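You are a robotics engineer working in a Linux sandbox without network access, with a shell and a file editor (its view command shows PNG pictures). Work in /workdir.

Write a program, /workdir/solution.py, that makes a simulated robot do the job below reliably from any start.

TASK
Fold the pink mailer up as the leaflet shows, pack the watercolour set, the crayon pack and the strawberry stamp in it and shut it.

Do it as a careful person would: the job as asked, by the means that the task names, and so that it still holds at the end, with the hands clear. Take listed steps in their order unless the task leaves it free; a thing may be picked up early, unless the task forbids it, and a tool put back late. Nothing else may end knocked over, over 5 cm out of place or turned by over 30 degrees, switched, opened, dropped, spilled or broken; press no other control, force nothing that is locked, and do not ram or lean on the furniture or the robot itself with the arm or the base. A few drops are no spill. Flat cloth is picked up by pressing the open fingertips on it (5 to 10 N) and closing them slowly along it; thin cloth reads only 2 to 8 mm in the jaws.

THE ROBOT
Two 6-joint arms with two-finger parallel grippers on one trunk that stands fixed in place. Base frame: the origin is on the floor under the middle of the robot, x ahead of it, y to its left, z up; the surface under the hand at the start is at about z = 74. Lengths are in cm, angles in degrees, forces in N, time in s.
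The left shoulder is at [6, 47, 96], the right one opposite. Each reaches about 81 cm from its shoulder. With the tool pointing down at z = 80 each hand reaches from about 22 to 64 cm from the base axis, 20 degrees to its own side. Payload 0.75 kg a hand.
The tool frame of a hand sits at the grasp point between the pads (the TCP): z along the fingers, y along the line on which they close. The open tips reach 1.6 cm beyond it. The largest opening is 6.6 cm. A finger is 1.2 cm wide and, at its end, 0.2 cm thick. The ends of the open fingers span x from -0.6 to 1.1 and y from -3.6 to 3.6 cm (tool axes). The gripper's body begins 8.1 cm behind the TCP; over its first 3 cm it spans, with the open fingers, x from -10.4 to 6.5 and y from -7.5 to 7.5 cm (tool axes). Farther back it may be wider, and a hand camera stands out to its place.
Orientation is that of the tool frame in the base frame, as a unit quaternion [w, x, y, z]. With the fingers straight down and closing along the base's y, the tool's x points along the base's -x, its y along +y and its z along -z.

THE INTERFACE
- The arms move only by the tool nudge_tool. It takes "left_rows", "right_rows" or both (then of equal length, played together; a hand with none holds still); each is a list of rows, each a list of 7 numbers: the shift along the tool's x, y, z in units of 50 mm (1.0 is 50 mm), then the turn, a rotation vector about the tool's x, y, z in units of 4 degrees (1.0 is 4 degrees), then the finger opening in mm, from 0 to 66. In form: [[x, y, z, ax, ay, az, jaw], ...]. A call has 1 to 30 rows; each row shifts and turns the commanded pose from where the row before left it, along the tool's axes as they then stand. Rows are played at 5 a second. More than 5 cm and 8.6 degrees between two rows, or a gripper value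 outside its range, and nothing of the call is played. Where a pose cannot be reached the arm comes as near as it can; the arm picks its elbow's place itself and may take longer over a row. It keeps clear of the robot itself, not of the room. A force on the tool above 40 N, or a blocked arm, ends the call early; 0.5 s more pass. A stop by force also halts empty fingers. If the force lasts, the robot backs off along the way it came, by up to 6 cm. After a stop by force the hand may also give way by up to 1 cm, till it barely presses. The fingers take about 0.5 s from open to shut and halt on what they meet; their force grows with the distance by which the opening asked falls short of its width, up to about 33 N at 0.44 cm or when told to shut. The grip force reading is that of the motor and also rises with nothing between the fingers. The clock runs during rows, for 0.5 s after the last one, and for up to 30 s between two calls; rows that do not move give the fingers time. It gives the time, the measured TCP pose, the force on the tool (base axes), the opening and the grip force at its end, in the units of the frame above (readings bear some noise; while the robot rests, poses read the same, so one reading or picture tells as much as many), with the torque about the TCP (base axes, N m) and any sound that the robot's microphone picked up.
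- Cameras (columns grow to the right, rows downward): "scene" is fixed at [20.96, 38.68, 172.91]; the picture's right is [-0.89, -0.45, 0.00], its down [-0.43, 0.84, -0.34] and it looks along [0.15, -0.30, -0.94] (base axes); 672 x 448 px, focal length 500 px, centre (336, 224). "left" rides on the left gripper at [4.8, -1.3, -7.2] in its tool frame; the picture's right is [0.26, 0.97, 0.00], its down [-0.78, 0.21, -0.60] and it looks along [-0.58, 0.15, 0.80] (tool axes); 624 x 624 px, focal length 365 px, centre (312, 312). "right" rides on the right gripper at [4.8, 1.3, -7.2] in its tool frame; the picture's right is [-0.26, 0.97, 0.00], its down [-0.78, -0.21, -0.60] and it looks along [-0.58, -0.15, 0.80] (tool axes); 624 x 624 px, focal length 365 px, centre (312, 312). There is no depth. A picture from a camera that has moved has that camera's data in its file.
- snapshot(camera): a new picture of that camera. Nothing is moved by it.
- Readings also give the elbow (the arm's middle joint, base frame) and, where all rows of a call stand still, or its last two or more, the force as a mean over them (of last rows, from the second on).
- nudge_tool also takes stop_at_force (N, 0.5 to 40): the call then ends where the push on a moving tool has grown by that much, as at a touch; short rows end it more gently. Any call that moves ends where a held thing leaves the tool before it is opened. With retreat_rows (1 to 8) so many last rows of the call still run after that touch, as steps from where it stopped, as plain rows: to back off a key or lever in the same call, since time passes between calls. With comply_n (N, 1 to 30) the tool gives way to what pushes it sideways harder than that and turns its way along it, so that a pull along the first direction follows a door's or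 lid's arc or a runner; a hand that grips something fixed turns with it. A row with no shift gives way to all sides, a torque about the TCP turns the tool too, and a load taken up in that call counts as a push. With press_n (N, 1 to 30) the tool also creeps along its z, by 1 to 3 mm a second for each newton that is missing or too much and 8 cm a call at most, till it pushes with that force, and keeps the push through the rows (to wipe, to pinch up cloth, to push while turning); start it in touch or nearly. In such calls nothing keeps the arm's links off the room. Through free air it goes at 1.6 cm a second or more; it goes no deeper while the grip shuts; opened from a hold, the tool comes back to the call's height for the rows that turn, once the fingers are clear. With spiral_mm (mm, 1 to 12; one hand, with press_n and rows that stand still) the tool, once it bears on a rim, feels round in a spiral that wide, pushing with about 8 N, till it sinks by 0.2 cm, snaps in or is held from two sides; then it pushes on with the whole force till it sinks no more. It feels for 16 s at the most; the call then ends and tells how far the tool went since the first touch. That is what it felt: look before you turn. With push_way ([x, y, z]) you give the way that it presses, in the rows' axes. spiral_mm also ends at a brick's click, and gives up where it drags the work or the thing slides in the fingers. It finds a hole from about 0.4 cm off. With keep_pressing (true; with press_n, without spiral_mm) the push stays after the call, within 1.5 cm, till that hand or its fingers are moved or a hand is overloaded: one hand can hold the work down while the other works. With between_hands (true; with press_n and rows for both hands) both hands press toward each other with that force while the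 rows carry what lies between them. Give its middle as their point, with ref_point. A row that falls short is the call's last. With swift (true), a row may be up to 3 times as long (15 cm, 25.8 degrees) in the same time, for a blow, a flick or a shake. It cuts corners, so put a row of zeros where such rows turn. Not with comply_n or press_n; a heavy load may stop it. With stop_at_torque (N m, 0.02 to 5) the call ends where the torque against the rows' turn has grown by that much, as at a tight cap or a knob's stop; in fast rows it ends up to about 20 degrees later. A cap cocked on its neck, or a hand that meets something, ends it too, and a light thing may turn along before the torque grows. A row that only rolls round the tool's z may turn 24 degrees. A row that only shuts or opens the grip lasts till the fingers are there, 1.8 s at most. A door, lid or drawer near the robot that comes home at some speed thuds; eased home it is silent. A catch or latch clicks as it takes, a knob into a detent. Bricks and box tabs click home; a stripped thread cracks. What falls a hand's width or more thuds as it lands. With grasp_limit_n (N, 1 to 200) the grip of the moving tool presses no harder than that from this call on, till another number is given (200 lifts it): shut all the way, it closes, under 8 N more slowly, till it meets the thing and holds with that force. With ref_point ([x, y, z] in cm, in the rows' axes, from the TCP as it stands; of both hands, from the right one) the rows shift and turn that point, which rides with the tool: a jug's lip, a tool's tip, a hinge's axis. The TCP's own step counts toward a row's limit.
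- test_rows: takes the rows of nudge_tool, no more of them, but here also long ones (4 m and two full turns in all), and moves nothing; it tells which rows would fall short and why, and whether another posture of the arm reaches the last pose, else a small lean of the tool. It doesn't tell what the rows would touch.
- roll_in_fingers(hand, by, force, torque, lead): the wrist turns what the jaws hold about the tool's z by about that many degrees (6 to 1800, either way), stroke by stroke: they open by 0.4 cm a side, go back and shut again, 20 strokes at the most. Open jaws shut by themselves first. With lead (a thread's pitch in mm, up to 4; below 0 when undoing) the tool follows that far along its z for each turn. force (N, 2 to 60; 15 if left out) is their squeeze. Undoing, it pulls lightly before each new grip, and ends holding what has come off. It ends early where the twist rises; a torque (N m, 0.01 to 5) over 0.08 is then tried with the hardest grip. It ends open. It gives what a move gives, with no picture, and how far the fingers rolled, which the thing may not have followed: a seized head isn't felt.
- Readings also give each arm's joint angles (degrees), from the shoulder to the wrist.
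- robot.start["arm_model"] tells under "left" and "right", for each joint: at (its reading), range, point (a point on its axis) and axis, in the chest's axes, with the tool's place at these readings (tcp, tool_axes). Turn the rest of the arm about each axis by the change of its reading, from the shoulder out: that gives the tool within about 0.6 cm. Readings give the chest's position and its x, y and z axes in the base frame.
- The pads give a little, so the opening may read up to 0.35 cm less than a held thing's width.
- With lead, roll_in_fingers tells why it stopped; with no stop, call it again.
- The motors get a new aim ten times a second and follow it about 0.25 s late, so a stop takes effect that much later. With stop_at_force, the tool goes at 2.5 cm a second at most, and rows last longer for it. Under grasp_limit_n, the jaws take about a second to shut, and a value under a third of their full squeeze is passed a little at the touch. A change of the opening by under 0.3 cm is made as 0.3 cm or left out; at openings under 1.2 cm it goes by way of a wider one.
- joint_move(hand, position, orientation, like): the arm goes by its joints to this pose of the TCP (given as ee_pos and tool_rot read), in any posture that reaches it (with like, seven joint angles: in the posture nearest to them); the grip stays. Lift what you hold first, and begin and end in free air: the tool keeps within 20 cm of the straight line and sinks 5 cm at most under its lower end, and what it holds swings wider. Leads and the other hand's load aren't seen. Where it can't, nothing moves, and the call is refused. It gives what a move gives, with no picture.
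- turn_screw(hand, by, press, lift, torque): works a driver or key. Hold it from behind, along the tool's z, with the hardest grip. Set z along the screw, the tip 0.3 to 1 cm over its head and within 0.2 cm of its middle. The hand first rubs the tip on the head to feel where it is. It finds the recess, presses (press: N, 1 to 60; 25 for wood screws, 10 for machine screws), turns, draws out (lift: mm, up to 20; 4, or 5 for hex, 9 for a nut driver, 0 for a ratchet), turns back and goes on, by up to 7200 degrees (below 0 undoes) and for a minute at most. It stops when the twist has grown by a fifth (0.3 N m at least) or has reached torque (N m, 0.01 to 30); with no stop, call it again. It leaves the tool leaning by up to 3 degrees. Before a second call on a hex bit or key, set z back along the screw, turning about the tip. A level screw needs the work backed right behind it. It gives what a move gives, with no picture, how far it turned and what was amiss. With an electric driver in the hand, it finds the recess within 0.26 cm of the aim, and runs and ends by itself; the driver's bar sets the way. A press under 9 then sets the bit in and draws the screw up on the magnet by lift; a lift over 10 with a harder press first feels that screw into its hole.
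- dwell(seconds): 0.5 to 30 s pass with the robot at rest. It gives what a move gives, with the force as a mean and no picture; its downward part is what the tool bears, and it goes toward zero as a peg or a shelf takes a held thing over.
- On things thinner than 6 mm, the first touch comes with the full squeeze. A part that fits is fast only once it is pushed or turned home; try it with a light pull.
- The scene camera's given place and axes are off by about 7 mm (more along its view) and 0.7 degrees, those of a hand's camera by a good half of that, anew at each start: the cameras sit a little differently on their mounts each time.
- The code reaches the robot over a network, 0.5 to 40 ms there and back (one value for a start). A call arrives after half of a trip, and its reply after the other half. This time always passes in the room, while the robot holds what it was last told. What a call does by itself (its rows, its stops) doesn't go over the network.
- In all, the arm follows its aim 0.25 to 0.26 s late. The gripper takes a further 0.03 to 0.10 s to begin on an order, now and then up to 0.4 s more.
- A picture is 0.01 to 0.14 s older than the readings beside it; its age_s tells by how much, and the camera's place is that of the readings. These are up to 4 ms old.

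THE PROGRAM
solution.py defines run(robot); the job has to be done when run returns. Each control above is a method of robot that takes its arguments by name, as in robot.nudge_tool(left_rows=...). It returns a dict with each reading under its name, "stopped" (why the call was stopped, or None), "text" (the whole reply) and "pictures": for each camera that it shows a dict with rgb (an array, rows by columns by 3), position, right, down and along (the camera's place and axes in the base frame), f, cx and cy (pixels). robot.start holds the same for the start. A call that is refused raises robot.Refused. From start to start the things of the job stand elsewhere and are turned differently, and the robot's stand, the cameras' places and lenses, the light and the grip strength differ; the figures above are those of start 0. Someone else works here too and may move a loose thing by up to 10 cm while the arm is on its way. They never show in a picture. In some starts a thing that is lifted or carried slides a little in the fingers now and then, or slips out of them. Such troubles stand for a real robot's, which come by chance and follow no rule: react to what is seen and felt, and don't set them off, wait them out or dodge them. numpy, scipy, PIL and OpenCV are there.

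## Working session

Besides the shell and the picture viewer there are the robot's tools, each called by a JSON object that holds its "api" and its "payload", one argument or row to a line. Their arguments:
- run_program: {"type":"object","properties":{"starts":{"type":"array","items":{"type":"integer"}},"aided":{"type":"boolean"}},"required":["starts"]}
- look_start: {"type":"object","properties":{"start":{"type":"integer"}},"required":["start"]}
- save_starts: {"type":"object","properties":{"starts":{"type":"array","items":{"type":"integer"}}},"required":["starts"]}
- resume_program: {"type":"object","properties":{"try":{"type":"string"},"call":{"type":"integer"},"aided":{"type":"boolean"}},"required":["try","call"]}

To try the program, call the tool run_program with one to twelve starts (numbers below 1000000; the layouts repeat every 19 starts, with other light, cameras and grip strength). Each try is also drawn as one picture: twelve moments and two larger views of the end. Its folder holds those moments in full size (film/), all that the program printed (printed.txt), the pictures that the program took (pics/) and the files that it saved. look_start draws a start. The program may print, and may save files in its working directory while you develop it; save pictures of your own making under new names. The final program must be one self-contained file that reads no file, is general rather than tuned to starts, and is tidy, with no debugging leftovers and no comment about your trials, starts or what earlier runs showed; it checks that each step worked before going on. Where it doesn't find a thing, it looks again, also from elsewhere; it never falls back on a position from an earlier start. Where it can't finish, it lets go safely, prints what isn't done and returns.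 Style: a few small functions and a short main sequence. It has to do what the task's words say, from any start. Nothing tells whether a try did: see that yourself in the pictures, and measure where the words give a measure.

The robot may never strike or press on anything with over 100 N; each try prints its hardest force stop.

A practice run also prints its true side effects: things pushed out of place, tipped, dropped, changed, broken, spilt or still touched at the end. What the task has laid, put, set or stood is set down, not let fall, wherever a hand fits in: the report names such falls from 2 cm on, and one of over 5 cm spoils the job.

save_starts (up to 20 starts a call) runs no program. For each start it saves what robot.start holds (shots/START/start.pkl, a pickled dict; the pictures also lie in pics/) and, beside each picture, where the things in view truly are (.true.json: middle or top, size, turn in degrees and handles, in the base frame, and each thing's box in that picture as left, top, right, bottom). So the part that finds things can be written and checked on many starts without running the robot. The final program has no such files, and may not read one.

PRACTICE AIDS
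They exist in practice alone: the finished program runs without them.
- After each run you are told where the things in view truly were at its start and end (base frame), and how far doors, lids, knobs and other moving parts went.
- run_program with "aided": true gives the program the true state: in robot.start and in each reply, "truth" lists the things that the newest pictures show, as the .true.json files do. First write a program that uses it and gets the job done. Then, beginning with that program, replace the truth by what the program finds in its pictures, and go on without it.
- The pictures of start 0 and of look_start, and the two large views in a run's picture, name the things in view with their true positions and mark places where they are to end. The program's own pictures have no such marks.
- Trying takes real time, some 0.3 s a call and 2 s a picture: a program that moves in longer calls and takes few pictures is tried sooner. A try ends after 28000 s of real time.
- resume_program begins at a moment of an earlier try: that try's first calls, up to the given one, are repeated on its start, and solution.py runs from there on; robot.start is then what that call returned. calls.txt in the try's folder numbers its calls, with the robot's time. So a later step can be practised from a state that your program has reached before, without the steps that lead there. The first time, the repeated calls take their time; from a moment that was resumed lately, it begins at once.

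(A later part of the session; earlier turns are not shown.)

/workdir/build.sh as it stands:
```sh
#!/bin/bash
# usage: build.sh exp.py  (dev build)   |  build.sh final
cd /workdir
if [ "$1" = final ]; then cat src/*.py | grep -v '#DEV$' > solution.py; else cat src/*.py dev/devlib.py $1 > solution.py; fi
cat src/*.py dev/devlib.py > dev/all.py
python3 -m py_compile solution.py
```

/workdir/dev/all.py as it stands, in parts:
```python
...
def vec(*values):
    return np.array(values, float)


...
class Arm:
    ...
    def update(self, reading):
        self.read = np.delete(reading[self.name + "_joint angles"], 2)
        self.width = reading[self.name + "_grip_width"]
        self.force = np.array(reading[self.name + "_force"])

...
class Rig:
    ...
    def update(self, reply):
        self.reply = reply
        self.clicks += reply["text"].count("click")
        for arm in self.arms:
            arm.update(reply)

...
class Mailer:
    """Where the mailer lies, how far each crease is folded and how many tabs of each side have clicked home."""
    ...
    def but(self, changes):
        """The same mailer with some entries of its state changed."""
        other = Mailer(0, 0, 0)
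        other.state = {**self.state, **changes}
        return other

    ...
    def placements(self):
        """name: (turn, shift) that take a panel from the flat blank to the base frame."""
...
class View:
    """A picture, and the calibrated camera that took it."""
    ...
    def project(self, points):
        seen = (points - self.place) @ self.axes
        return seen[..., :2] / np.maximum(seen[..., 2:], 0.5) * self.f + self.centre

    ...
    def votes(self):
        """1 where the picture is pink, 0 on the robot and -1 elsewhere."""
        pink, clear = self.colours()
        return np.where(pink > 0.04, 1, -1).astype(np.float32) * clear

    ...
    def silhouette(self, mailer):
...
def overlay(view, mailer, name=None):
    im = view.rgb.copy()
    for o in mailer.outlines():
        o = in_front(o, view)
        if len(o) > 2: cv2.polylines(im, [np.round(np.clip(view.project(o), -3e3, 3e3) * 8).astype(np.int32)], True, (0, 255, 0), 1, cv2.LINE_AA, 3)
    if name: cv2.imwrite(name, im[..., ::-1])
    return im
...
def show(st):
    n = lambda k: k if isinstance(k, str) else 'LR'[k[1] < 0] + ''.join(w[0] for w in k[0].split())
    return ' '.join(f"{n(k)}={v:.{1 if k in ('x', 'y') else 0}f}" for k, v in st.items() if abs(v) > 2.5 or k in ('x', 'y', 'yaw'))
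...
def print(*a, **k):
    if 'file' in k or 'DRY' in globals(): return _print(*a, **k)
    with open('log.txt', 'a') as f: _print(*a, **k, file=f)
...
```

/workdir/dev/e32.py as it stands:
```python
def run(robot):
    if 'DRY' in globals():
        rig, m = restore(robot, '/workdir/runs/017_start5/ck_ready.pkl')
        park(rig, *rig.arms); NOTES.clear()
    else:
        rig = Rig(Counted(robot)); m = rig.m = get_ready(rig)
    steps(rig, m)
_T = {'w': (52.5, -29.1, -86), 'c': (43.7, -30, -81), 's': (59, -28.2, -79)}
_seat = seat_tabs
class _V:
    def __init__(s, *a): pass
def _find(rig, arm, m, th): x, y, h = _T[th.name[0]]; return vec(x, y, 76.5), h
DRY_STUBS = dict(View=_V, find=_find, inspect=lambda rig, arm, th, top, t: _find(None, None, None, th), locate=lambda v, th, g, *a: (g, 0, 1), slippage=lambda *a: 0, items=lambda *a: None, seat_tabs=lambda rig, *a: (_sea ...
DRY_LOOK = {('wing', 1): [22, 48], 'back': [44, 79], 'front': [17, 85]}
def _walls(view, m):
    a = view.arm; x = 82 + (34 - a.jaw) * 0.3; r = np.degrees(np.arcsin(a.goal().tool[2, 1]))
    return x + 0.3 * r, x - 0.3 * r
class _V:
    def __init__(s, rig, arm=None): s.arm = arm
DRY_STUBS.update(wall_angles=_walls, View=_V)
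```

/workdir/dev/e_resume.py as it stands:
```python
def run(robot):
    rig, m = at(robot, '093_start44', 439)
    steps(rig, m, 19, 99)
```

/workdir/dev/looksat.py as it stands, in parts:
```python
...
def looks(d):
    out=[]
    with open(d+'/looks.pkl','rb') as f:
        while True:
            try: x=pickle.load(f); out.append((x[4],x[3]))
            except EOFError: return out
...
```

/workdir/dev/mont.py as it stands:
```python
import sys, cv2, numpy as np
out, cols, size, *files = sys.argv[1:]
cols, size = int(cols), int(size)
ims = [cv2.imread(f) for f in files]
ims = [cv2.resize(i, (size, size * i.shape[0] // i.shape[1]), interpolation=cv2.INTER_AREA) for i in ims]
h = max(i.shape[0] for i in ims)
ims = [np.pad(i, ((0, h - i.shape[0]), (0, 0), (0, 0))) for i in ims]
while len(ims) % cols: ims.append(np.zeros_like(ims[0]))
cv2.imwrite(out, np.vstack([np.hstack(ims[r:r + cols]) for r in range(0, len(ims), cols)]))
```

```bash
cd /workdir && ls runs/113_start106/pics/*.png | tail -12; python3 dev/mont.py /tmp/m.png 2 660 $(ls runs/113_start106/pics/*_scene.png | tail -1) $(ls runs/113_start106/pics/*_left.png | tail -1); cat go.sh; cat sum.sh; sed -n 120,200p dev/devlib.py
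```

```text
runs/113_start106/pics/050_scene.png
runs/113_start106/pics/061_scene.png
runs/113_start106/pics/062_left.png
runs/113_start106/pics/063_right.png
runs/113_start106/pics/077_scene.png
runs/113_start106/pics/078_left.png
runs/113_start106/pics/088_scene.png
runs/113_start106/pics/089_left.png
runs/113_start106/pics/099_scene.png
runs/113_start106/pics/100_left.png
runs/113_start106/pics/110_scene.png
runs/113_start106/pics/111_left.png
#!/bin/bash
# go.sh            : dev build that runs all steps from the start
# go.sh TRY CALL FIRST [LAST] : dev build that resumes
cd /workdir
if [ -z "$1" ]; then ./build.sh dev/e32.py; else
printf "def run(robot):\n    rig, m = at(robot, '$1', $2)\n    steps(rig, m, $3, ${4:-99})\n" > dev/e_resume.py; ./build.sh dev/e_resume.py; fi
#!/bin/bash
# sum.sh TRY : one block per start with what went wrong
cd /workdir
for d in runs/$1_start*; do echo "## ${d#runs/} $(grep -c '^END' $d/log.txt) stages: $(awk '/^== /{if(n>e)printf "%s:%d ",s,n; s=$2; n=0; e=1} /^\[look\]/{n++} /\(slid\)/{n--} END{if(n>e)printf "%s:%d ",s,n}' $d/log.txt) $(grep '^\[look\]' $d/log.txt | tail -1 | cut -c8-120)"
grep -E '^(Starting|FAILED|MOVED|   at|Not done)|thud' $d/log.txt | cut -c1-170; grep -E 'Error|Traceback' $d/printed.txt; done
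    keys = [k for k in ('x', 'y', 'yaw', *PANELS) if k in PLACE or k in m.loose and (abs(m.state[k]) > 6 or abs(st.get(k, 0)) > 6 or k in rig_prior[1]) or k not in m.loose and abs(st.get(k, m.state[k]) - m.state[k]) > 6]
    def one(k):
        d = 1 if k in ('x', 'y') else 0
        off = k in st and abs(st[k] - m.state[k]) > (0.45 if d else 1.5 if k == 'yaw' else 5)
        return f"{n(k)}={m.state[k]:.{d}f}" + (f"(!{st[k]:.{d}f})" if off else '')
    print(f"[look] #{rig.robot.n} t={rig.reply['time_s']:.0f}", *map(one, keys), f"e={np.mean(np.abs(errors) < 2):.2f}", *(['TILT', st['tilt']] if st.get('tilt', 0) > 2 else []))
    with open('looks.pkl', 'ab') as f:
        pickle.dump(([dict({k: v for k, v in v.__dict__.items() if k not in ('rig', 'arm', 'truth', 'rgb')}, png=cv2.imencode('.png', v.rgb)[1], armname=v.arm.name if v.arm else None) for v in views], rig_prior[0], rig_prior[1], st, rig.robot.n), f)
    _save(rig)
def failed(rig, e):
    import traceback; print('   at', [f'{f.name}:{f.lineno}' for f in traceback.extract_tb(e.__traceback__)][1:-1], rig.robot.n)
    if 'DRY' in globals(): raise e
    truth(rig, 'trouble')
def items(rig, m):
    o, T = m.frame()
    for t in {t['name']: t for t in rig.truth or []}.values():
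        if t['name'] in [x.name for x in THINGS]: print('   ', t['name'], (T.T @ (t['centre'] - o)).round(1), wrap(t['yaw'] - m.state['yaw'], 180).round(), t['tilt'])
def steps(rig, m, first=0, last=99):
    todo = [(fold, x) for x in FOLDING] + [(pack, (x,)) for x in THINGS] + [(fold, x) for x in SHUTTING]
    for i, (f, args) in list(enumerate(todo))[first:last]:
        print('==', i, args[0].name if f is pack else args[2].__name__, 'from call', rig.robot.n); _save(rig)
        try: f(rig, m, *args)
        except Exception as e:
            if 'DRY' in globals(): raise
            import traceback; print('FAILED', repr(e), [f'{f.name}:{f.lineno}' for f in traceback.extract_tb(e.__traceback__)], rig.robot.n); return truth(rig, 'failed')
    let_go(rig, *rig.arms); print('END')

_print = print
def print(*a, **k):
    if 'file' in k or 'DRY' in globals(): return _print(*a, **k)
    with open('log.txt', 'a') as f: _print(*a, **k, file=f)
def at_any(robot, *options):
    def off(o):
        S = pickle.load(open(f'/workdir/runs/{o[0]}/states.pkl', 'rb')); d = S[max(k for k in S if k <= o[1])]
        return sum(np.abs(np.delete(robot.start[a['name'] + '_joint angles'], 2) - a['read']).sum() for a in d['arms'])
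    o = min(options, key=off); print('AT', o, round(off(o), 1))
    return (*at(robot, *o[:2]), *o[2:])
def walls_seen(view, m, front, back):
    st = true_state(view.truth or [], m.state['yaw']); a = view.arm
    print(f"  walls {front:.1f}/{back:.1f} true {st.get('front', 0):.1f}/{st.get('back', 0):.1f} jaw {a.jaw:.0f} w {a.width} roll {np.degrees(np.arcsin(a.goal().tool[2, 1])):.0f} dz {a.pose()[0][2] - a.goal()[0][2]:.1f}")
    with open('ears.pkl', 'ab') as f: pickle.dump((dict({k: x for k, x in view.__dict__.items() if k not in ('rig', 'arm', 'truth', 'rgb')}, png=cv2.imencode('.png', view.rgb)[1]), dict(m.state), st, a.pose(), a.width), f)
```

View /tmp/m.png

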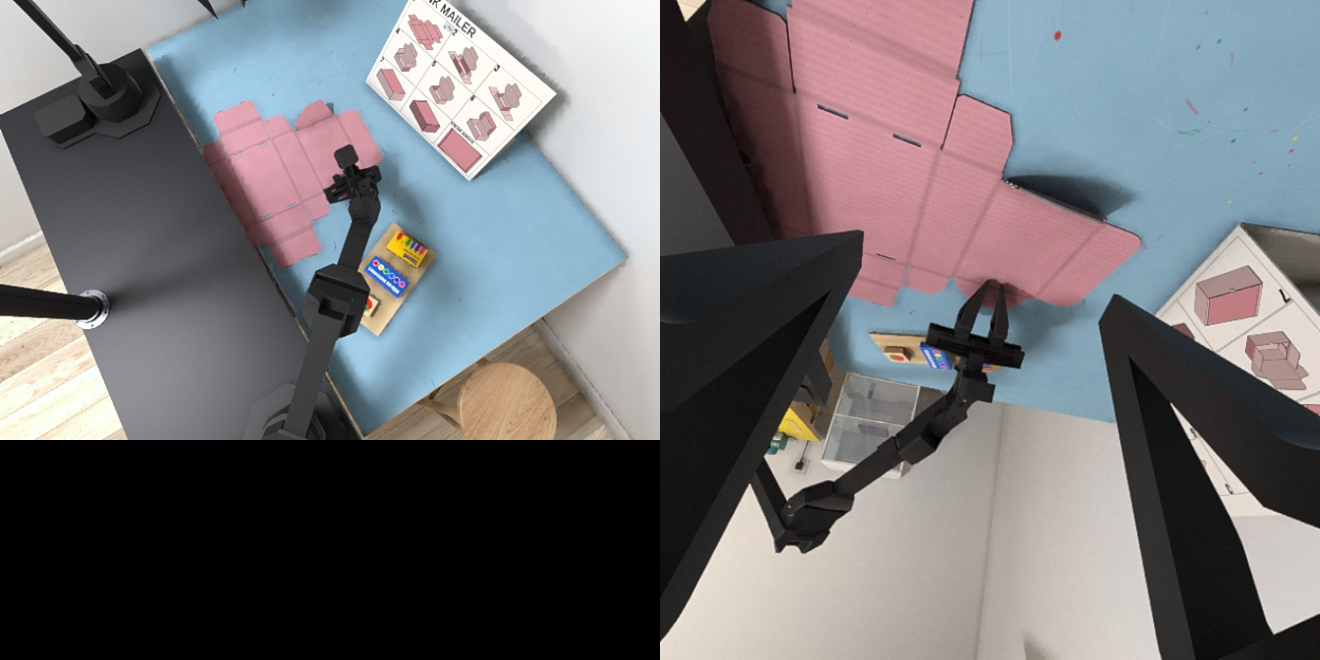

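```bash
cd /workdir && ./go.sh && cat dev/e32.py
```

```text
def run(robot):
    if 'DRY' in globals():
        rig, m = restore(robot, '/workdir/runs/017_start5/ck_ready.pkl')
        park(rig, *rig.arms); NOTES.clear()
    else:
        rig = Rig(Counted(robot)); m = rig.m = get_ready(rig)
    steps(rig, m)
_T = {'w': (52.5, -29.1, -86), 'c': (43.7, -30, -81), 's': (59, -28.2, -79)}
_seat = seat_tabs
class _V:
    def __init__(s, *a): pass
def _find(rig, arm, m, th): x, y, h = _T[th.name[0]]; return vec(x, y, 76.5), h
DRY_STUBS = dict(View=_V, find=_find, inspect=lambda rig, arm, th, top, t: _find(None, None, None, th), locate=lambda v, th, g, *a: (g, 0, 1), slippage=lambda *a: 0, items=lambda *a: None, seat_tabs=lambda rig, *a: (_seat(rig, *a), setattr(rig, 'clicks', rig.clicks + 2)))
DRY_LOOK = {('wing', 1): [22, 48], 'back': [44, 79], 'front': [17, 85]}
def _walls(view, m):
    a = view.arm; x = 82 + (34 - a.jaw) * 0.3; r = np.degrees(np.arcsin(a.goal().tool[2, 1]))
    return x + 0.3 * r, x - 0.3 * r
class _V:
    def __init__(s, rig, arm=None): s.arm = arm
DRY_STUBS.update(wall_angles=_walls, View=_V)
```

{"api": "run_program", "payload": {
  "starts": [106,102,100,103,107,109],
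  "aided": true
}}

```text
start 106: the program ran to its end; ended at 203 s after 88 calls; force stops 0; side effects: prize lid is still touched; picture: runs/114_start106/film.png
truly, at the start (base frame, cm): pink mailer middle [32.0, -2.0, 74.2], turned -90.0 degrees; watercolour set middle [42.6, -29.1, 75.7], turned 112.0 degrees; pink mailer inside top [32.4, -2.0, 74.3], turned -90.0 degrees; crayon pack middle [50.6, -25.6, 75.8], turned 117.0 degrees; strawberry stamp middle [34.5, -32.6, 75.8], turned 119.0 degrees; prize board middle [42.6, -29.1, 74.5], turned 114.0 degrees; pink mailer right inner wall middle [32.1, -23.7, 74.2], turned to -0.0 degrees (shut 90.0, open 0.0); pink mailer right wall top middle [32.1, -20.0, 74.2], turned to -0.0 degrees (shut 90.0, open 0.0); pink mailer right back ear middle [42.0, -15.5, 74.2], turned to 0.0 degrees (shut 90.0, open 0.0); pink mailer right outer wall middle [32.0, -16.3, 74.2], turned to 0.0 degrees (shut 90.0, open 0.0); pink mailer front wall middle [22.0, -2.1, 74.2], turned to 0.0 degrees (shut 90.0, open 0.0); pink mailer left outer wall middle [31.9, 12.2, 74.2], turned to 0.0 degrees (shut 90.0, open 0.0); pink mailer left front ear middle [22.0, 11.4, 74.2], turned to -0.0 degrees (shut 90.0, open 0.0); pink mailer left wall top middle [31.9, 15.9, 74.2], turned to -0.0 degrees (shut 90.0, open 0.0); pink mailer back wall middle [42.1, -2.0, 74.1], turned to 0.0 degrees (shut 90.0, open 0.0); pink mailer left back ear middle [41.9, 11.5, 74.1], turned to 0.0 degrees (shut 90.0, open 0.0)
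truly, at the end (base frame, cm): pink mailer middle [28.8, 11.4, 74.2], turned -95.0 degrees; watercolour set middle [42.6, -28.2, 75.7], turned 108.0 degrees; pink mailer inside top [29.2, 11.4, 74.3], turned -95.0 degrees; crayon pack middle [50.9, -25.2, 75.7], turned 113.0 degrees; strawberry stamp middle [34.4, -31.2, 75.8], turned 115.0 degrees; pink mailer right lid wing middle [47.7, -2.5, 74.2], turned to 0.3 degrees (shut 90.0, open 0.0); pink mailer lid middle [48.6, 9.7, 74.1], turned to 0.0 degrees (shut 90.0, open 0.0); pink mailer right back ear middle [37.5, -2.9, 74.2], turned to 0.1 degrees (shut 90.0, open 0.0); pink mailer back wall middle [38.8, 10.5, 74.1], turned to -0.0 degrees (shut 90.0, open 0.0); pink mailer tuck flap middle [58.1, 8.9, 74.2], turned to 0.1 degrees (shut 90.0, open 0.0); pink mailer left lid wing middle [49.7, 20.9, 76.2], turned to 53.0 degrees (shut 90.0, open 0.0); pink mailer right outer wall middle [27.5, -2.8, 74.2], turned to 0.0 degrees (shut 90.0, open 0.0); pink mailer right wall top middle [27.2, -6.5, 74.2], turned to 0.0 degrees (shut 90.0, open 0.0); pink mailer right inner wall middle [26.9, -10.2, 74.2], turned to -0.0 degrees (shut 90.0, open 0.0); pink mailer left back ear middle [39.8, 24.0, 74.2], turned to 0.0 degrees (shut 90.0, open 0.0); pink mailer left outer wall middle [30.0, 25.6, 74.2], turned to -0.0 degrees (shut 90.0, open 0.0)
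truly, parts that move: pink mailer right inner wall turns from 90 (shut) to 0 (open) degrees: -0 at the start, -0 to -0 on the way, -0 at the end; pink mailer right wall top turns from 90 (shut) to 0 (open) degrees: -0 at the start, -0 to -0 on the way, 0 at the end; pink mailer right back ear turns from 90 (shut) to 0 (open) degrees: 0 at the start, -0.1 to 0.1 on the way, 0.1 at the end; pink mailer right outer wall turns from 90 (shut) to 0 (open) degrees: 0 at the start, 0 to 0 on the way, 0 at the end; pink mailer front wall turns from 90 (shut) to 0 (open) degrees: 0 at the start, 0 to 0 on the way, 0 at the end; pink mailer left outer wall turns from 90 (shut) to 0 (open) degrees: 0 at the start, 0 to 0 on the way, -0 at the end; pink mailer left front ear turns from 90 (shut) to 0 (open) degrees: -0 at the start, -0 to -0 on the way, 0 at the end; pink mailer left wall top turns from 90 (shut) to 0 (open) degrees: -0 at the start, -0 to -0 on the way, 0 at the end

start 102: the program ran to its end; ended at 1246 s after 486 calls; force stops 0; side effects: none; picture: runs/114_start102/film.png
truly, at the start (base frame, cm): pink mailer middle [30.4, 13.6, 74.1], turned -61.0 degrees; watercolour set middle [40.6, -24.7, 75.7], turned -81.0 degrees; pink mailer inside top [30.7, 13.7, 74.3], turned -61.0 degrees; crayon pack middle [31.9, -26.4, 75.7], turned -76.0 degrees; strawberry stamp middle [49.2, -23.1, 75.8], turned -74.0 degrees; pink mailer right front ear middle [28.3, -3.1, 74.1], turned to -0.0 degrees (shut 90.0, open 0.0); pink mailer front wall middle [21.6, 8.6, 74.1], turned to 0.0 degrees (shut 90.0, open 0.0); pink mailer right outer wall middle [37.3, 1.1, 74.1], turned to 0.0 degrees (shut 90.0, open 0.0); pink mailer right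 wall top middle [39.2, -2.1, 74.1], turned to 0.0 degrees (shut 90.0, open 0.0); prize board middle [40.6, -24.7, 74.4], turned -79.0 degrees; pink mailer right inner wall middle [41.0, -5.3, 74.1], turned to 0.0 degrees (shut 90.0, open 0.0); pink mailer right back ear middle [45.6, 6.6, 74.1], turned to 0.0 degrees (shut 90.0, open 0.0); pink mailer back wall middle [39.1, 18.5, 74.1], turned to -0.0 degrees (shut 90.0, open 0.0); pink mailer left front ear middle [15.1, 20.5, 74.1], turned to -0.0 degrees (shut 90.0, open 0.0); pink mailer left outer wall middle [23.4, 26.0, 74.1], turned to 0.0 degrees (shut 90.0, open 0.0); pink mailer left wall top middle [21.6, 29.2, 74.1], turned to 0.0 degrees (shut 90.0, open 0.0)
truly, at the end (base frame, cm): prize board middle [40.6, -24.7, 74.4], turned -79.0 degrees; pink mailer right wall top middle [39.2, -10.6, 80.9], turned to 93.0 degrees (shut 90.0, open 0.0); pink mailer left wall top middle [37.4, 10.4, 80.9], turned to 94.7 degrees (shut 90.0, open 0.0); pink mailer right outer wall middle [39.2, -10.9, 77.6], turned to 89.6 degrees (shut 90.0, open 0.0); pink mailer right inner wall middle [39.1, -10.2, 77.6], turned to 86.4 degrees (shut 90.0, open 0.0); pink mailer right lid wing middle [39.1, -9.6, 78.2], turned to 93.9 degrees (shut 90.0, open 0.0); pink mailer left outer wall middle [37.3, 10.7, 77.6], turned to 89.6 degrees (shut 90.0, open 0.0); pink mailer left inner wall middle [37.4, 10.0, 77.5], turned to 84.7 degrees (shut 90.0, open 0.0); pink mailer left lid wing middle [37.4, 9.3, 78.2], turned to 94.6 degrees (shut 90.0, open 0.0)
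truly, parts that move: pink mailer right front ear turns from 90 (shut) to 0 (open) degrees: -0 at the start, -33.5 to 142.3 on the way, 89.6 at the end; pink mailer front wall turns from 90 (shut) to 0 (open) degrees: 0 at the start, 0 to 148.5 on the way, 89.2 at the end; pink mailer right outer wall turns from 90 (shut) to 0 (open) degrees: 0 at the start, -1 to 90.5 on the way, 89.6 at the end; pink mailer right wall top turns from 90 (shut) to 0 (open) degrees: 0 at the start, -0.9 to 98.3 on the way, 93 at the end; pink mailer right inner wall turns from 90 (shut) to 0 (open) degrees: 0 at the start, 0 to 109.8 on the way, 86.4 at the end; pink mailer right back ear turns from 90 (shut) to 0 (open) degrees: 0 at the start, -3 to 139.8 on the way, 89.7 at the end; pink mailer back wall turns from 90 (shut) to 0 (open) degrees: -0 at the start, -0 to 91.1 on the way, 91.1 at the end; pink mailer left front ear turns from 90 (shut) to 0 (open) degrees: -0 at the start, -33.5 to 143.4 on the way, 89.6 at the end

start 100: the program ran to its end; ended at 1256 s after 487 calls; force stops 0; side effects: none; picture: runs/114_start100/film.png
truly, at the start (base frame, cm): pink mailer middle [31.0, 2.2, 74.1], turned -102.0 degrees; watercolour set middle [52.5, -29.1, 75.7], turned -86.0 degrees; pink mailer inside top [31.4, 2.2, 74.3], turned -102.0 degrees; crayon pack middle [43.7, -30.0, 75.7], turned -81.0 degrees; strawberry stamp middle [61.2, -28.2, 75.8], turned -79.0 degrees; prize board middle [52.5, -29.1, 74.4], turned -84.0 degrees; pink mailer front wall middle [21.2, 4.4, 74.1], turned to 0.0 degrees (shut 90.0, open 0.0); pink mailer back wall middle [40.9, 0.1, 74.1], turned to -0.0 degrees (shut 90.0, open 0.0); pink mailer right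 outer wall middle [28.0, -11.7, 74.1], turned to 0.0 degrees (shut 90.0, open 0.0); pink mailer right front ear middle [18.5, -8.8, 74.1], turned to -0.0 degrees (shut 90.0, open 0.0); pink mailer right wall top middle [27.2, -15.3, 74.1], turned to 0.0 degrees (shut 90.0, open 0.0); pink mailer right back ear middle [37.9, -13.1, 74.1], turned to 0.0 degrees (shut 90.0, open 0.0); pink mailer left outer wall middle [34.1, 16.2, 74.1], turned to 0.0 degrees (shut 90.0, open 0.0); pink mailer left front ear middle [24.2, 17.5, 74.1], turned to -0.0 degrees (shut 90.0, open 0.0); pink mailer right lid wing middle [48.0, -14.0, 74.1], turned to 0.0 degrees (shut 90.0, open 0.0); pink mailer left back ear middle [43.6, 13.3, 74.1], turned to 0.0 degrees (shut 90.0, open 0.0)
truly, at the end (base frame, cm): prize board middle [52.5, -29.1, 74.4], turned -84.0 degrees; pink mailer right wall top middle [39.3, -10.6, 80.9], turned to 93.5 degrees (shut 90.0, open 0.0); pink mailer left wall top middle [38.4, 10.4, 80.9], turned to 94.0 degrees (shut 90.0, open 0.0); pink mailer right outer wall middle [39.3, -10.9, 77.6], turned to 89.6 degrees (shut 90.0, open 0.0); pink mailer right inner wall middle [39.3, -10.2, 77.6], turned to 85.9 degrees (shut 90.0, open 0.0); pink mailer right lid wing middle [39.2, -9.6, 78.2], turned to 94.9 degrees (shut 90.0, open 0.0); pink mailer left outer wall middle [38.4, 10.8, 77.6], turned to 89.6 degrees (shut 90.0, open 0.0); pink mailer left inner wall middle [38.4, 10.0, 77.6], turned to 85.4 degrees (shut 90.0, open 0.0); pink mailer left lid wing middle [38.4, 9.5, 78.2], turned to 92.5 degrees (shut 90.0, open 0.0)
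truly, parts that move: pink mailer front wall turns from 90 (shut) to 0 (open) degrees: 0 at the start, 0 to 150.3 on the way, 89.2 at the end; pink mailer back wall turns from 90 (shut) to 0 (open) degrees: -0 at the start, -0.1 to 91.1 on the way, 91.1 at the end; pink mailer right outer wall turns from 90 (shut) to 0 (open) degrees: 0 at the start, -2.6 to 90.4 on the way, 89.6 at the end; pink mailer right front ear turns from 90 (shut) to 0 (open) degrees: -0 at the start, -41.3 to 141.8 on the way, 89.6 at the end; pink mailer right wall top turns from 90 (shut) to 0 (open) degrees: 0 at the start, -1 to 98.3 on the way, 93.5 at the end; pink mailer right back ear turns from 90 (shut) to 0 (open) degrees: 0 at the start, -5.4 to 140.5 on the way, 89.6 at the end; pink mailer left outer wall turns from 90 (shut) to 0 (open) degrees: 0 at the start, 0 to 90.4 on the way, 89.6 at the end; pink mailer left front ear turns from 90 (shut) to 0 (open) degrees: -0 at the start, -41.3 to 145.9 on the way, 89.6 at the end

start 103: the program ran to its end; ended at 1241 s after 484 calls; force stops 0; side effects: none; picture: runs/114_start103/film.png
truly, at the start (base frame, cm): pink mailer middle [27.8, 5.0, 74.2], turned -67.0 degrees; watercolour set middle [36.2, -31.0, 75.7], turned 138.0 degrees; pink mailer inside top [28.2, 5.1, 74.3], turned -67.0 degrees; crayon pack middle [41.8, -24.2, 75.8], turned 143.0 degrees; strawberry stamp middle [30.6, -37.8, 75.8], turned 145.0 degrees; pink mailer right back ear middle [42.2, -3.6, 74.1], turned to 0.0 degrees (shut 90.0, open 0.0); prize board middle [36.2, -31.0, 74.5], turned 140.0 degrees; pink mailer right outer wall middle [33.4, -8.2, 74.2], turned to 0.0 degrees (shut 90.0, open 0.0); pink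 mailer back wall middle [37.1, 8.9, 74.1], turned to 0.0 degrees (shut 90.0, open 0.0); pink mailer right wall top middle [34.8, -11.6, 74.2], turned to -0.0 degrees (shut 90.0, open 0.0); pink mailer right inner wall middle [36.2, -15.0, 74.1], turned to -0.0 degrees (shut 90.0, open 0.0); pink mailer right lid wing middle [51.1, 1.4, 74.1], turned to 0.0 degrees (shut 90.0, open 0.0); pink mailer lid middle [46.2, 12.7, 74.1], turned to -0.0 degrees (shut 90.0, open 0.0); pink mailer right front ear middle [23.9, -11.3, 74.2], turned to -0.0 degrees (shut 90.0, open 0.0); pink mailer front wall middle [18.6, 1.1, 74.2], turned to -0.0 degrees (shut 90.0, open 0.0); pink mailer left back ear middle [31.8, 21.3, 74.1], turned to 0.0 degrees (shut 90.0, open 0.0)
truly, at the end (base frame, cm): prize board middle [33.6, -30.8, 74.4], turned 151.0 degrees; pink mailer right wall top middle [39.3, -10.9, 80.9], turned to 93.6 degrees (shut 90.0, open 0.0); pink mailer left wall top middle [38.7, 10.1, 80.9], turned to 94.8 degrees (shut 90.0, open 0.0); pink mailer right outer wall middle [39.3, -11.2, 77.6], turned to 89.6 degrees (shut 90.0, open 0.0); pink mailer right inner wall middle [39.3, -10.5, 77.6], turned to 85.8 degrees (shut 90.0, open 0.0); pink mailer right lid wing middle [39.3, -9.9, 78.2], turned to 94.0 degrees (shut 90.0, open 0.0); pink mailer left outer wall middle [38.7, 10.5, 77.6], turned to 89.6 degrees (shut 90.0, open 0.0); pink mailer left inner wall middle [38.7, 9.8, 77.5], turned to 84.6 degrees (shut 90.0, open 0.0); pink mailer left lid wing middle [38.7, 9.1, 78.2], turned to 94.5 degrees (shut 90.0, open 0.0)
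truly, parts that move: pink mailer right back ear turns from 90 (shut) to 0 (open) degrees: 0 at the start, -5.6 to 140.4 on the way, 89.6 at the end; pink mailer right outer wall turns from 90 (shut) to 0 (open) degrees: 0 at the start, -1.8 to 90.5 on the way, 89.6 at the end; pink mailer back wall turns from 90 (shut) to 0 (open) degrees: 0 at the start, -0.1 to 91.1 on the way, 91.1 at the end; pink mailer right wall top turns from 90 (shut) to 0 (open) degrees: -0 at the start, -1 to 99.3 on the way, 93.6 at the end; pink mailer right inner wall turns from 90 (shut) to 0 (open) degrees: -0 at the start, -0.1 to 107.5 on the way, 85.8 at the end; pink mailer right lid wing turns from 90 (shut) to 0 (open) degrees: 0 at the start, -1.6 to 164.8 on the way, 94 at the end; pink mailer lid turns from 90 (shut) to 0 (open) degrees: -0 at the start, -13.8 to 90.9 on the way, 90.9 at the end; pink mailer right front ear turns from 90 (shut) to 0 (open) degrees: -0 at the start, -47.4 to 143.9 on the way, 89.6 at the end

start 107: the program ran to its end; ended at 1346 s after 531 calls; force stops 3, the hardest at 40 N; side effects: none; picture: runs/114_start107/film.png
truly, at the start (base frame, cm): pink mailer middle [35.2, 18.1, 74.1], turned -125.0 degrees; watercolour set middle [51.2, -25.2, 75.7], turned -76.0 degrees; pink mailer inside top [35.5, 17.8, 74.3], turned -125.0 degrees; crayon pack middle [42.7, -27.7, 75.7], turned -71.0 degrees; strawberry stamp middle [59.6, -22.8, 75.8], turned -69.0 degrees; pink mailer right outer wall middle [27.0, 6.4, 74.1], turned to 0.0 degrees (shut 90.0, open 0.0); pink mailer back wall middle [43.4, 12.3, 74.1], turned to -0.0 degrees (shut 90.0, open 0.0); pink mailer right back ear middle [35.6, 1.3,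 74.1], turned to 0.0 degrees (shut 90.0, open 0.0); pink mailer right wall top middle [24.9, 3.3, 74.1], turned to 0.0 degrees (shut 90.0, open 0.0); pink mailer front wall middle [27.0, 23.8, 74.1], turned to 0.0 degrees (shut 90.0, open 0.0); pink mailer right front ear middle [19.3, 12.7, 74.1], turned to -0.0 degrees (shut 90.0, open 0.0); pink mailer right inner wall middle [22.8, 0.3, 74.1], turned to 0.0 degrees (shut 90.0, open 0.0); pink mailer right lid wing middle [44.6, -3.5, 74.1], turned to 0.0 degrees (shut 90.0, open 0.0); pink mailer lid middle [51.5, 6.6, 74.1], turned to 0.0 degrees (shut 90.0, open 0.0); pink mailer left outer wall middle [43.3, 29.7, 74.1], turned to 0.0 degrees (shut 90.0, open 0.0); prize board middle [51.2, -25.2, 74.4], turned -74.0 degrees
truly, at the end (base frame, cm): prize board middle [51.2, -25.2, 74.4], turned -74.0 degrees; pink mailer right wall top middle [39.8, -10.3, 80.9], turned to 93.4 degrees (shut 90.0, open 0.0); pink mailer left wall top middle [38.9, 10.8, 80.9], turned to 94.7 degrees (shut 90.0, open 0.0); pink mailer right outer wall middle [39.9, -10.6, 77.6], turned to 89.6 degrees (shut 90.0, open 0.0); pink mailer right inner wall middle [39.8, -9.9, 77.6], turned to 86.0 degrees (shut 90.0, open 0.0); pink mailer left outer wall middle [38.9, 11.1, 77.6], turned to 89.6 degrees (shut 90.0, open 0.0); pink mailer right lid wing middle [39.8, -9.2, 78.2], turned to 95.0 degrees (shut 90.0, open 0.0); pink mailer left lid wing middle [39.0, 9.9, 78.2], turned to 90.2 degrees (shut 90.0, open 0.0); pink mailer left inner wall middle [38.9, 10.4, 77.5], turned to 84.7 degrees (shut 90.0, open 0.0)
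truly, parts that move: pink mailer right outer wall turns from 90 (shut) to 0 (open) degrees: 0 at the start, -2.4 to 90.5 on the way, 89.6 at the end; pink mailer back wall turns from 90 (shut) to 0 (open) degrees: -0 at the start, -0.1 to 91.1 on the way, 91.1 at the end; pink mailer right back ear turns from 90 (shut) to 0 (open) degrees: 0 at the start, -4 to 140.3 on the way, 89.6 at the end; pink mailer right wall top turns from 90 (shut) to 0 (open) degrees: 0 at the start, -1 to 99.1 on the way, 93.4 at the end; pink mailer front wall turns from 90 (shut) to 0 (open) degrees: 0 at the start, 0 to 150.5 on the way, 89.2 at the end; pink mailer right front ear turns from 90 (shut) to 0 (open) degrees: -0 at the start, -41.7 to 144.2 on the way, 89.6 at the end; pink mailer right inner wall turns from 90 (shut) to 0 (open) degrees: 0 at the start, 0 to 109.9 on the way, 86 at the end; pink mailer right lid wing turns from 90 (shut) to 0 (open) degrees: 0 at the start, -4.7 to 164.9 on the way, 95 at the end

start 109: the program ran to its end; ended at 1295 s after 517 calls; force stops 1, the hardest at 40 N; side effects: none; picture: runs/114_start109/film.png
truly, at the start (base frame, cm): pink mailer middle [29.1, 3.0, 74.1], turned -109.0 degrees; watercolour set middle [39.3, -29.3, 75.7], turned -90.0 degrees; pink mailer inside top [29.5, 2.9, 74.3], turned -109.0 degrees; crayon pack middle [30.5, -29.6, 75.7], turned -85.0 degrees; strawberry stamp middle [48.1, -29.0, 75.8], turned -83.0 degrees; pink mailer back wall middle [38.6, -0.3, 74.1], turned to -0.0 degrees (shut 90.0, open 0.0); pink mailer right outer wall middle [24.4, -10.5, 74.1], turned to 0.0 degrees (shut 90.0, open 0.0); pink mailer front wall middle [19.7, 6.3, 74.1], turned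 to 0.0 degrees (shut 90.0, open 0.0); prize board middle [39.3, -29.3, 74.4], turned -88.0 degrees; pink mailer right back ear middle [34.0, -13.0, 74.1], turned to 0.0 degrees (shut 90.0, open 0.0); pink mailer right wall top middle [23.2, -14.0, 74.1], turned to 0.0 degrees (shut 90.0, open 0.0); pink mailer left outer wall middle [33.8, 16.4, 74.1], turned to 0.0 degrees (shut 90.0, open 0.0); pink mailer right inner wall middle [21.9, -17.5, 74.1], turned to 0.0 degrees (shut 90.0, open 0.0); pink mailer left back ear middle [43.0, 12.4, 74.1], turned to 0.0 degrees (shut 90.0, open 0.0); pink mailer lid middle [47.9, -3.6, 74.1], turned to 0.0 degrees (shut 90.0, open 0.0); pink mailer left front ear middle [24.2, 19.0, 74.1], turned to -0.0 degrees (shut 90.0, open 0.0)
truly, at the end (base frame, cm): prize board middle [39.3, -29.3, 74.4], turned -88.0 degrees; pink mailer right wall top middle [39.3, -11.1, 80.9], turned to 93.6 degrees (shut 90.0, open 0.0); pink mailer left wall top middle [38.1, 9.9, 80.9], turned to 93.9 degrees (shut 90.0, open 0.0); pink mailer right outer wall middle [39.3, -11.4, 77.6], turned to 89.6 degrees (shut 90.0, open 0.0); pink mailer right inner wall middle [39.3, -10.7, 77.6], turned to 85.8 degrees (shut 90.0, open 0.0); pink mailer right lid wing middle [39.3, -10.0, 78.2], turned to 96.4 degrees (shut 90.0, open 0.0); pink mailer left outer wall middle [38.1, 10.2, 77.6], turned to 89.6 degrees (shut 90.0, open 0.0); pink mailer left inner wall middle [38.2, 9.5, 77.6], turned to 85.4 degrees (shut 90.0, open 0.0); pink mailer left lid wing middle [38.2, 8.9, 78.2], turned to 94.7 degrees (shut 90.0, open 0.0)
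truly, parts that move: pink mailer back wall turns from 90 (shut) to 0 (open) degrees: -0 at the start, -0.1 to 91.1 on the way, 91.1 at the end; pink mailer right outer wall turns from 90 (shut) to 0 (open) degrees: 0 at the start, -1.5 to 90.4 on the way, 89.6 at the end; pink mailer front wall turns from 90 (shut) to 0 (open) degrees: 0 at the start, 0 to 148.9 on the way, 89.2 at the end; pink mailer right back ear turns from 90 (shut) to 0 (open) degrees: 0 at the start, -2.1 to 140.8 on the way, 89.6 at the end; pink mailer right wall top turns from 90 (shut) to 0 (open) degrees: 0 at the start, -1.1 to 97.9 on the way, 93.6 at the end; pink mailer left outer wall turns from 90 (shut) to 0 (open) degrees: 0 at the start, 0 to 90.4 on the way, 89.6 at the end; pink mailer right inner wall turns from 90 (shut) to 0 (open) degrees: 0 at the start, 0 to 109.7 on the way, 85.8 at the end; pink mailer left back ear turns from 90 (shut) to 0 (open) degrees: 0 at the start, -2.1 to 147.3 on the way, 89.6 at the end
```

```bash
cd /workdir; cat runs/114_start106/log.txt | cut -c1-200; ./sum.sh 114; for s in 102 100; do echo "#### $s"; awk '/^== 13/,/^== 16/' runs/114_start$s/log.txt | grep -E "find|inspect|width|around|in hand|packed" | cut -c1-150; done
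```

```text
  aligned left [-0.1 -0.   0. ] 0.8 None
  aligned right [-0.  0.  0.] 1.5 None
changed 0.0024265048996733552
calib 2749 0.11 0.98 tips [-2.1 -0.4  0.7 -1.4  0.1 -1.6  1.  -0. ] [32.65 -1.98  0.32]
 offsets [-1.3 -0.1 -0.1  2.9 -0.6  4. ] [-1.   0.2 -0.3  2.8 -1.4 -0.4]
== 0 pry_wing from call 40
  (slid) l miss [0.1 0.3 0. ] 1deg F [ 7. -9.  5.] w 1.26 r miss [ 0.2  0.2 -0.1] 0deg F [ -3. -14.  17.] w 1.15
[look] #49 t=96 x=29.3(!28.6) y=11.2 yaw=-4 e=1.00
[look] #60 t=128 x=29.5(!28.8) y=11.3 yaw=-5 Lw=15 e=0.99
[look] #69 t=153 x=29.5(!28.8) y=11.4 yaw=-5 Lw=23(!49) e=1.00
[look] #78 t=178 x=29.5(!28.8) y=11.4 yaw=-5 Lw=23(!51) e=0.99
[look] #87 t=203 x=29.5(!28.8) y=11.3 yaw=-5 Lw=23(!53) e=1.00
FAILED Trouble("pry wing with the left hand doesn't work") ['steps:1624', 'fold:1458'] 87
[failed] #88 x=28.8 y=11.4 yaw=-5 Lw=53
## 114_start100 1 stages: 0:2 10:2 13:2 15:2 16:2  #487 t=1256 x=38.4 y=-0.4 yaw=2 lid=89 tuck=90 Lw=91 Rw=90 e=0.90
## 114_start102 1 stages: 0:2 10:2 13:2 16:2  #486 t=1246 x=38.6 y=-0.2 yaw=5 lid=89 tuck=90 Lw=98 Rw=99 e=0.96
## 114_start103 1 stages: 0:2 10:2 13:2 16:2  #484 t=1241 x=38.6 y=-0.1 yaw=2 lid=90 tuck=90 Lw=96 Rw=97 e=0.98
## 114_start106 0 stages: 0:4  #87 t=203 x=29.5(!28.8) y=11.3 yaw=-5 Lw=23(!53) e=1.00
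FAILED Trouble("pry wing with the left hand doesn't work") ['steps:1624', 'fold:1458'] 87
## 114_start107 1 stages: 0:2 2:2 10:3 13:2 15:2 16:2  #531 t=1346 x=38.9(!39.4) y=0.2 yaw=2 lid=90 tuck=90 Lw=87 Rw=97 e=0.87
Starting over: stopped in row 13 (left hand): the force on the tool passed its limit at 40 N (the readings are from after the stop); the commanded pose is now the measure
   at ['fold:1462', 'pry_front_wall:963', 'pry:912', 'move:283', '_play2:1578'] 117
Starting over: stopped in row 10 (left hand): the force on the tool passed its limit at 40 N (the readings are from after the stop); the commanded pose is now the measure
   at ['fold:1462', 'kink_flap:1042', 'pry:912', 'move:283', '_play2:1578'] 302
## 114_start109 1 stages: 0:2 7:2 10:2 13:2 14:2 16:2  #517 t=1295 x=39.0 y=-0.5 yaw=3 lid=89 tuck=90 Lw=102(!95) Rw=97 e=0.89
Starting over: stopped in row 9 (right hand): the force on the tool passed its limit at 40 N (the readings are from after the stop); the commanded pose is now the measure
   at ['fold:1462', 'kink_flap:1042', 'pry:912', 'move:283', '_play2:1578'] 202
Starting over: the fingers missed the crayon pack
   at ['pack:1336'] 377
#### 102
find watercolour set [ 40.7 -24.3  76.5] 100 0.76
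inspect [ 40.79 -24.71  76.5 ] 99 0.9 [0.87 0.87 0.88]
  (around) r miss [-0.  -0.1 -0.2] 0deg F [3. 2. 6.] w 6.61
width 4.9
in hand 0.0 4.9
packed [-0.3 -4.2  1.9] 0.84
find crayon pack [ 32.3 -26.3  76.6] 100 0.7
inspect [ 32.08 -26.33  76.6 ] 105 0.97 [0.89 0.89 0.91]
  (around) r miss [-0.   0.1 -0.1] 0deg F [2. 1. 5.] w 6.61
width 5.32
in hand 0.0 5.32
packed [-0.3  0.8  2. ] 0.86
find strawberry stamp [ 49.  -23.3  76.7] 40 0.49
inspect [ 49.   -23.33  76.7 ] 36 0.92 [0.87 0.82 0.88]
  (around) r miss [-0.   0.1 -0.1] 0deg F [4. 2. 5.] w 6.61
width 4.41
in hand 0.0 4.41
packed [-1.5  5.6  2.1] 0.87
#### 100
find watercolour set [ 52.  -29.7  76.5] 100 0.78
inspect [ 52.   -29.42  76.5 ] 93 0.89 [0.86 0.83 0.82]
  (around) r miss [-0.1 -0.1 -0.1] 0deg F [2. 1. 4.] w 6.59
width 4.88
in hand 0.2 4.88
packed [ 0.5 -4.2  1.9] 0.83
find crayon pack [ 43.3 -30.3  76.6] 100 0.77
inspect [ 43.21 -30.33  76.6 ] 99 0.96 [0.92 0.91 0.87]
  (around) r miss [ 0. -0. -0.] 0deg F [5. 2. 4.] w 6.59
width 5.29
in hand 0.0 5.29
packed [0.5 1.1 2. ] 0.88
find strawberry stamp [ 60.3 -28.7  76.7] 10 0.77
find strawberry stamp [ 57.3 -28.7  76.7] 60 0.74
inspect [ 57.58 -28.67  76.7 ] 69 0.9 [0.85 0.84 0.93]
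  (around) r miss [-0.1 -0.  -0.1] 1deg F [6. 3. 5.] w 6.59
width 4.4
in hand 0.0 4.4
packed [-2.   5.8  2.1] 0.73
```

```bash
cd /workdir && cat > /tmp/a106.py <<'E'
import sys; sys.path.insert(0,'/workdir/dev')
DRY=1
exec(open('/workdir/dev/all.py').read())
def load(path):
    f=open(path,'rb'); out=[]
    while True:
        try: out.append(pickle.load(f))
        except EOFError: return out
def mk(d):
    v=View.__new__(View); v.__dict__.update(d); v.rgb=cv2.imdecode(d['png'],1); return v
L=load('/workdir/runs/114_start106/looks.pkl')
ds,prior,creases,st,n=L[-1]
views=[mk(d) for d in ds]
m=Mailer(0,0,0); m.state.update(prior)
print(show(prior),creases)
for a in range(-12,112,6):
    print(a,[int((v.votes()*v.silhouette(m.but({('wing',1):a}))).sum()-(v.votes()*v.silhouette(m.but({('wing',1):53}))).sum()) for v in views])
ims=[]
for v in views:
    p=v.project(m.placements()['wing',1][1]+m.placements()['wing',1][0]@vec(20,11,0)).astype(int)
    r=60 if v.rgb.shape[0]<500 else 120
    row=[]
    for im in (overlay(v,m.but({('wing',1):53})),overlay(v,m.but({('wing',1):23})),np.dstack([((v.votes()+1)*127).astype(np.uint8)]*3)):
        row.append(cv2.resize(im[p[1]-r:p[1]+r,p[0]-r:p[0]+r],(420,420),interpolation=cv2.INTER_NEAREST))
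    ims.append(np.hstack(row))
cv2.imwrite('/tmp/m.png',np.vstack(ims)[...,::-1])
E
python3 /tmp/a106.py; awk '/^== 14/,/^== 15/' runs/114_start109/log.txt | cut -c1-160
```

```text
x=29.5 y=11.4 yaw=-5 Lw=23 (('wing', 1),)
-12 [-74, -2003]
-6 [-23, -1774]
0 [-22, -1492]
6 [-23, -1147]
12 [-37, -758]
18 [-53, -326]
24 [-50, -9]
30 [-62, 0]
36 [-62, 0]
42 [-56, 0]
48 [-37, 0]
54 [0, 0]
60 [7, 0]
66 [-23, 0]
72 [-66, 0]
78 [-121, 0]
84 [-167, 0]
90 [-232, 0]
96 [-291, 0]
102 [-356, 0]
108 [-431, 0]
== 14 crayon pack from call 362
find crayon pack [ 30.7 -29.   76.6] 100 0.72
inspect [ 30.79 -29.5   76.6 ] 96 0.96 [0.93 0.9  0.88]
  (around) r miss [-0.1  0.  -0. ] 1deg F [3. 2. 6.] w 6.6
width 0.0
Starting over: the fingers missed the crayon pack
   at ['pack:1336'] 377
[trouble] #378 x=31.7 y=-0.5 yaw=25 lid=-3
[look] #385 t=982 x=32.1 y=-0.2 yaw=24 e=0.92
find crayon pack [ 37.7 -30.3  76.6] 100 0.71
inspect [ 37.67 -30.71  76.6 ] 93 0.96 [0.94 0.89 0.88]
  (around) r miss [0.1 0.1 0. ] 0deg F [4. 2. 5.] w 6.6
width 5.3
in hand 0.0 5.3
  (down) r miss [0.2 0.1 0.3] 1deg F [-5. -5.  8.] w 5.3
packed [-0.1  0.7  2. ] 0.94
    watercolour set [-0.1 -5.9  1.1] 1.0 0
    crayon pack [-0.2  0.8  1.1] 1.0 0
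    strawberry stamp [  2.8 -32.8   1.8] 73.0 0
[look] #416 t=1037 x=32.0 y=-0.3 yaw=24 e=0.92
== 15 strawberry stamp from call 416
```

View /tmp/m.png

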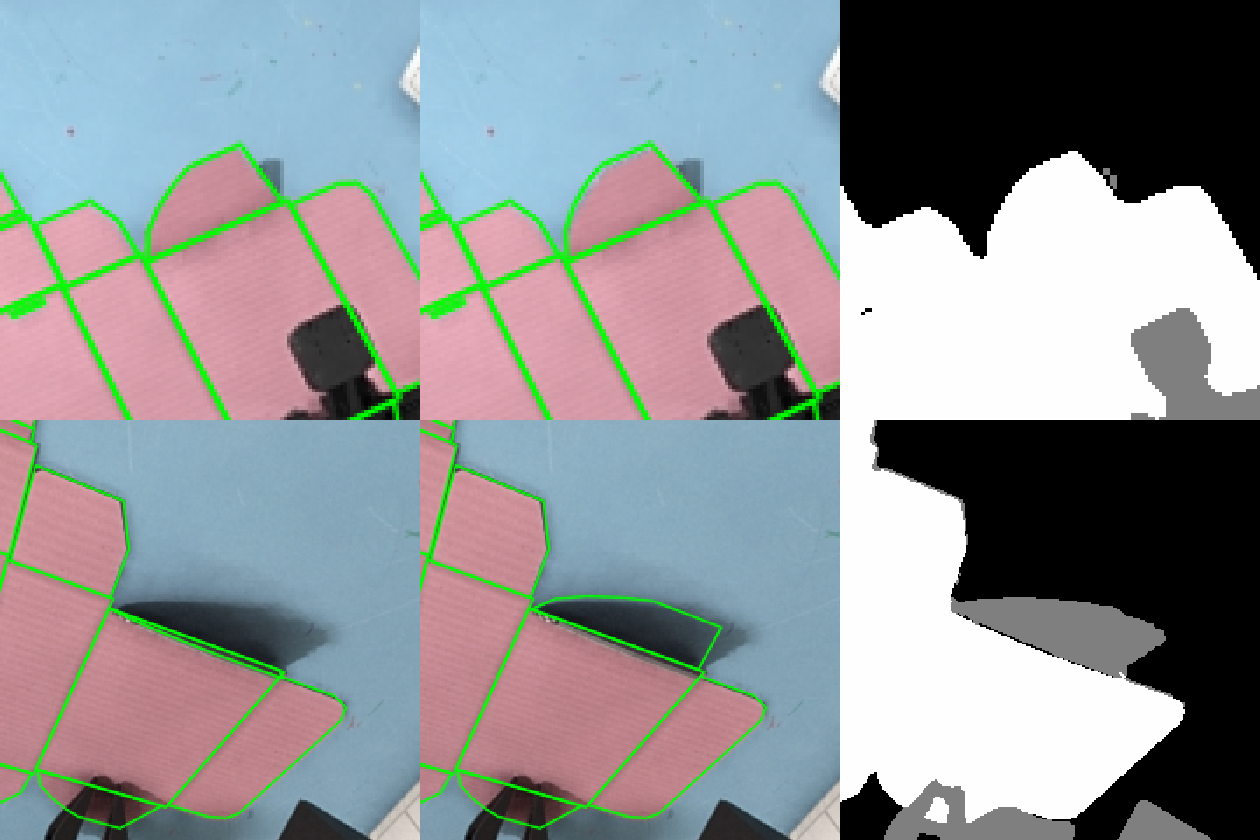

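```bash
cd /workdir && ls runs/113_start102/pics/*.png | sed 's/.*\///' | awk -F_ '$1>420' | tr '\n' ' '; grep -h '^\[look\]' runs/112_*/log.txt | grep -oE '[LR]i=[0-9-]+(\(![0-9-]+\))?' | sort | uniq -c | sort -k1nr | head -12
```

```text
421_right.png 424_right.png 433_scene.png 434_left.png 435_right.png 436_scene.png 439_right.png 442_right.png 445_right.png 454_scene.png 455_left.png 456_right.png 457_scene.png 461_right.png 464_right.png 467_right.png 476_scene.png 477_left.png 478_right.png 479_scene.png 483_right.png 486_right.png 489_right.png 498_scene.png 499_left.png 500_right.png 501_scene.png 505_right.png 508_right.png 511_right.png 516_right.png 521_right.png 526_right.png 529_scene.png 530_left.png 531_right.png 532_scene.png 536_right.png 539_right.png 542_right.png 547_right.png 552_right.png 557_right.png 560_scene.png 561_left.png 562_right.png 563_scene.png 566_right.png 569_right.png 572_right.png 577_right.png 581_right.png 586_right.png 589_scene.png 590_left.png 591_right.png 597_scene.png 598_left.png 612_scene.png 613_left.png 627_scene.png 628_right.png 638_scene.png 639_right.png 657_scene.png 658_left.png 659_right.png       4 Li=17
      4 Li=21
      4 Ri=17
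      3 Li=18
      3 Li=19
      3 Li=20
      3 Li=24
      3 Ri=15
      3 Ri=18
      3 Ri=22
      2 Ri=11
      2 Ri=19
```

```bash
cd /workdir/runs/113_start102/pics && python3 /workdir/dev/mont.py /tmp/m.png 4 330 436_scene.png 439_right.png 442_right.png 445_right.png 457_scene.png 461_right.png 464_right.png 467_right.png 501_scene.png 505_right.png 511_right.png 516_right.png; python3 - <<'E'
import json
for n in ('439','442','445','461','464','467','505','511','516'):
    j=json.load(open(n+'_right.json')); print(n,{k:j[k] for k in j if k in('position','along')})
E
sed -n '395,425p' ../calls.txt | tr '\n' ';'
```

```text
439 {'position': [47.55, -18.75, 98.39], 'along': [0.0574, -0.6118, -0.7889]}
442 {'position': [45.47, -13.15, 95.37], 'along': [0.0594, -0.6131, -0.7877]}
445 {'position': [46.58, -16.12, 91.34], 'along': [0.0583, -0.6135, -0.7875]}
461 {'position': [47.62, -17.88, 98.39], 'along': [-0.0449, -0.61, -0.7911]}
464 {'position': [46.53, -11.88, 95.44], 'along': [-0.0441, -0.6106, -0.7907]}
467 {'position': [46.96, -15.02, 91.35], 'along': [-0.0449, -0.6107, -0.7906]}
505 {'position': [50.88, -17.86, 98.36], 'along': [-0.0452, -0.6092, -0.7917]}
511 {'position': [50.37, -15.02, 91.15], 'along': [-0.0457, -0.6107, -0.7906]}
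516 {'position': [50.52, -16.32, 84.48], 'along': [-0.0178, -0.6109, -0.7916]}
395 1006.5 s snapshot;396 1007.6 s nudge_tool;397 1008.3 s nudge_tool;398 1008.3 s snapshot;399 1009.3 s nudge_tool;400 1010.0 s nudge_tool;401 1010.0 s snapshot;402 1011.1 s nudge_tool;403 1012.5 s nudge_tool;404 1014.2 s nudge_tool;405 1016.3 s nudge_tool;406 1021.4 s nudge_tool;407 1028.0 s nudge_tool;408 1028.7 s nudge_tool;409 1029.4 s nudge_tool;410 1029.4 s snapshot;411 1029.4 s snapshot;412 1029.4 s snapshot;413 1030.0 s snapshot;414 1036.5 s nudge_tool;415 1037.2 s nudge_tool;416 1038.0 s nudge_tool;417 1038.0 s snapshot;418 1039.1 s nudge_tool;419 1039.8 s nudge_tool;420 1039.8 s snapshot;421 1040.7 s nudge_tool;422 1041.5 s nudge_tool;423 1041.5 s snapshot;424 1042.4 s nudge_tool;425 1043.5 s nudge_tool;
```

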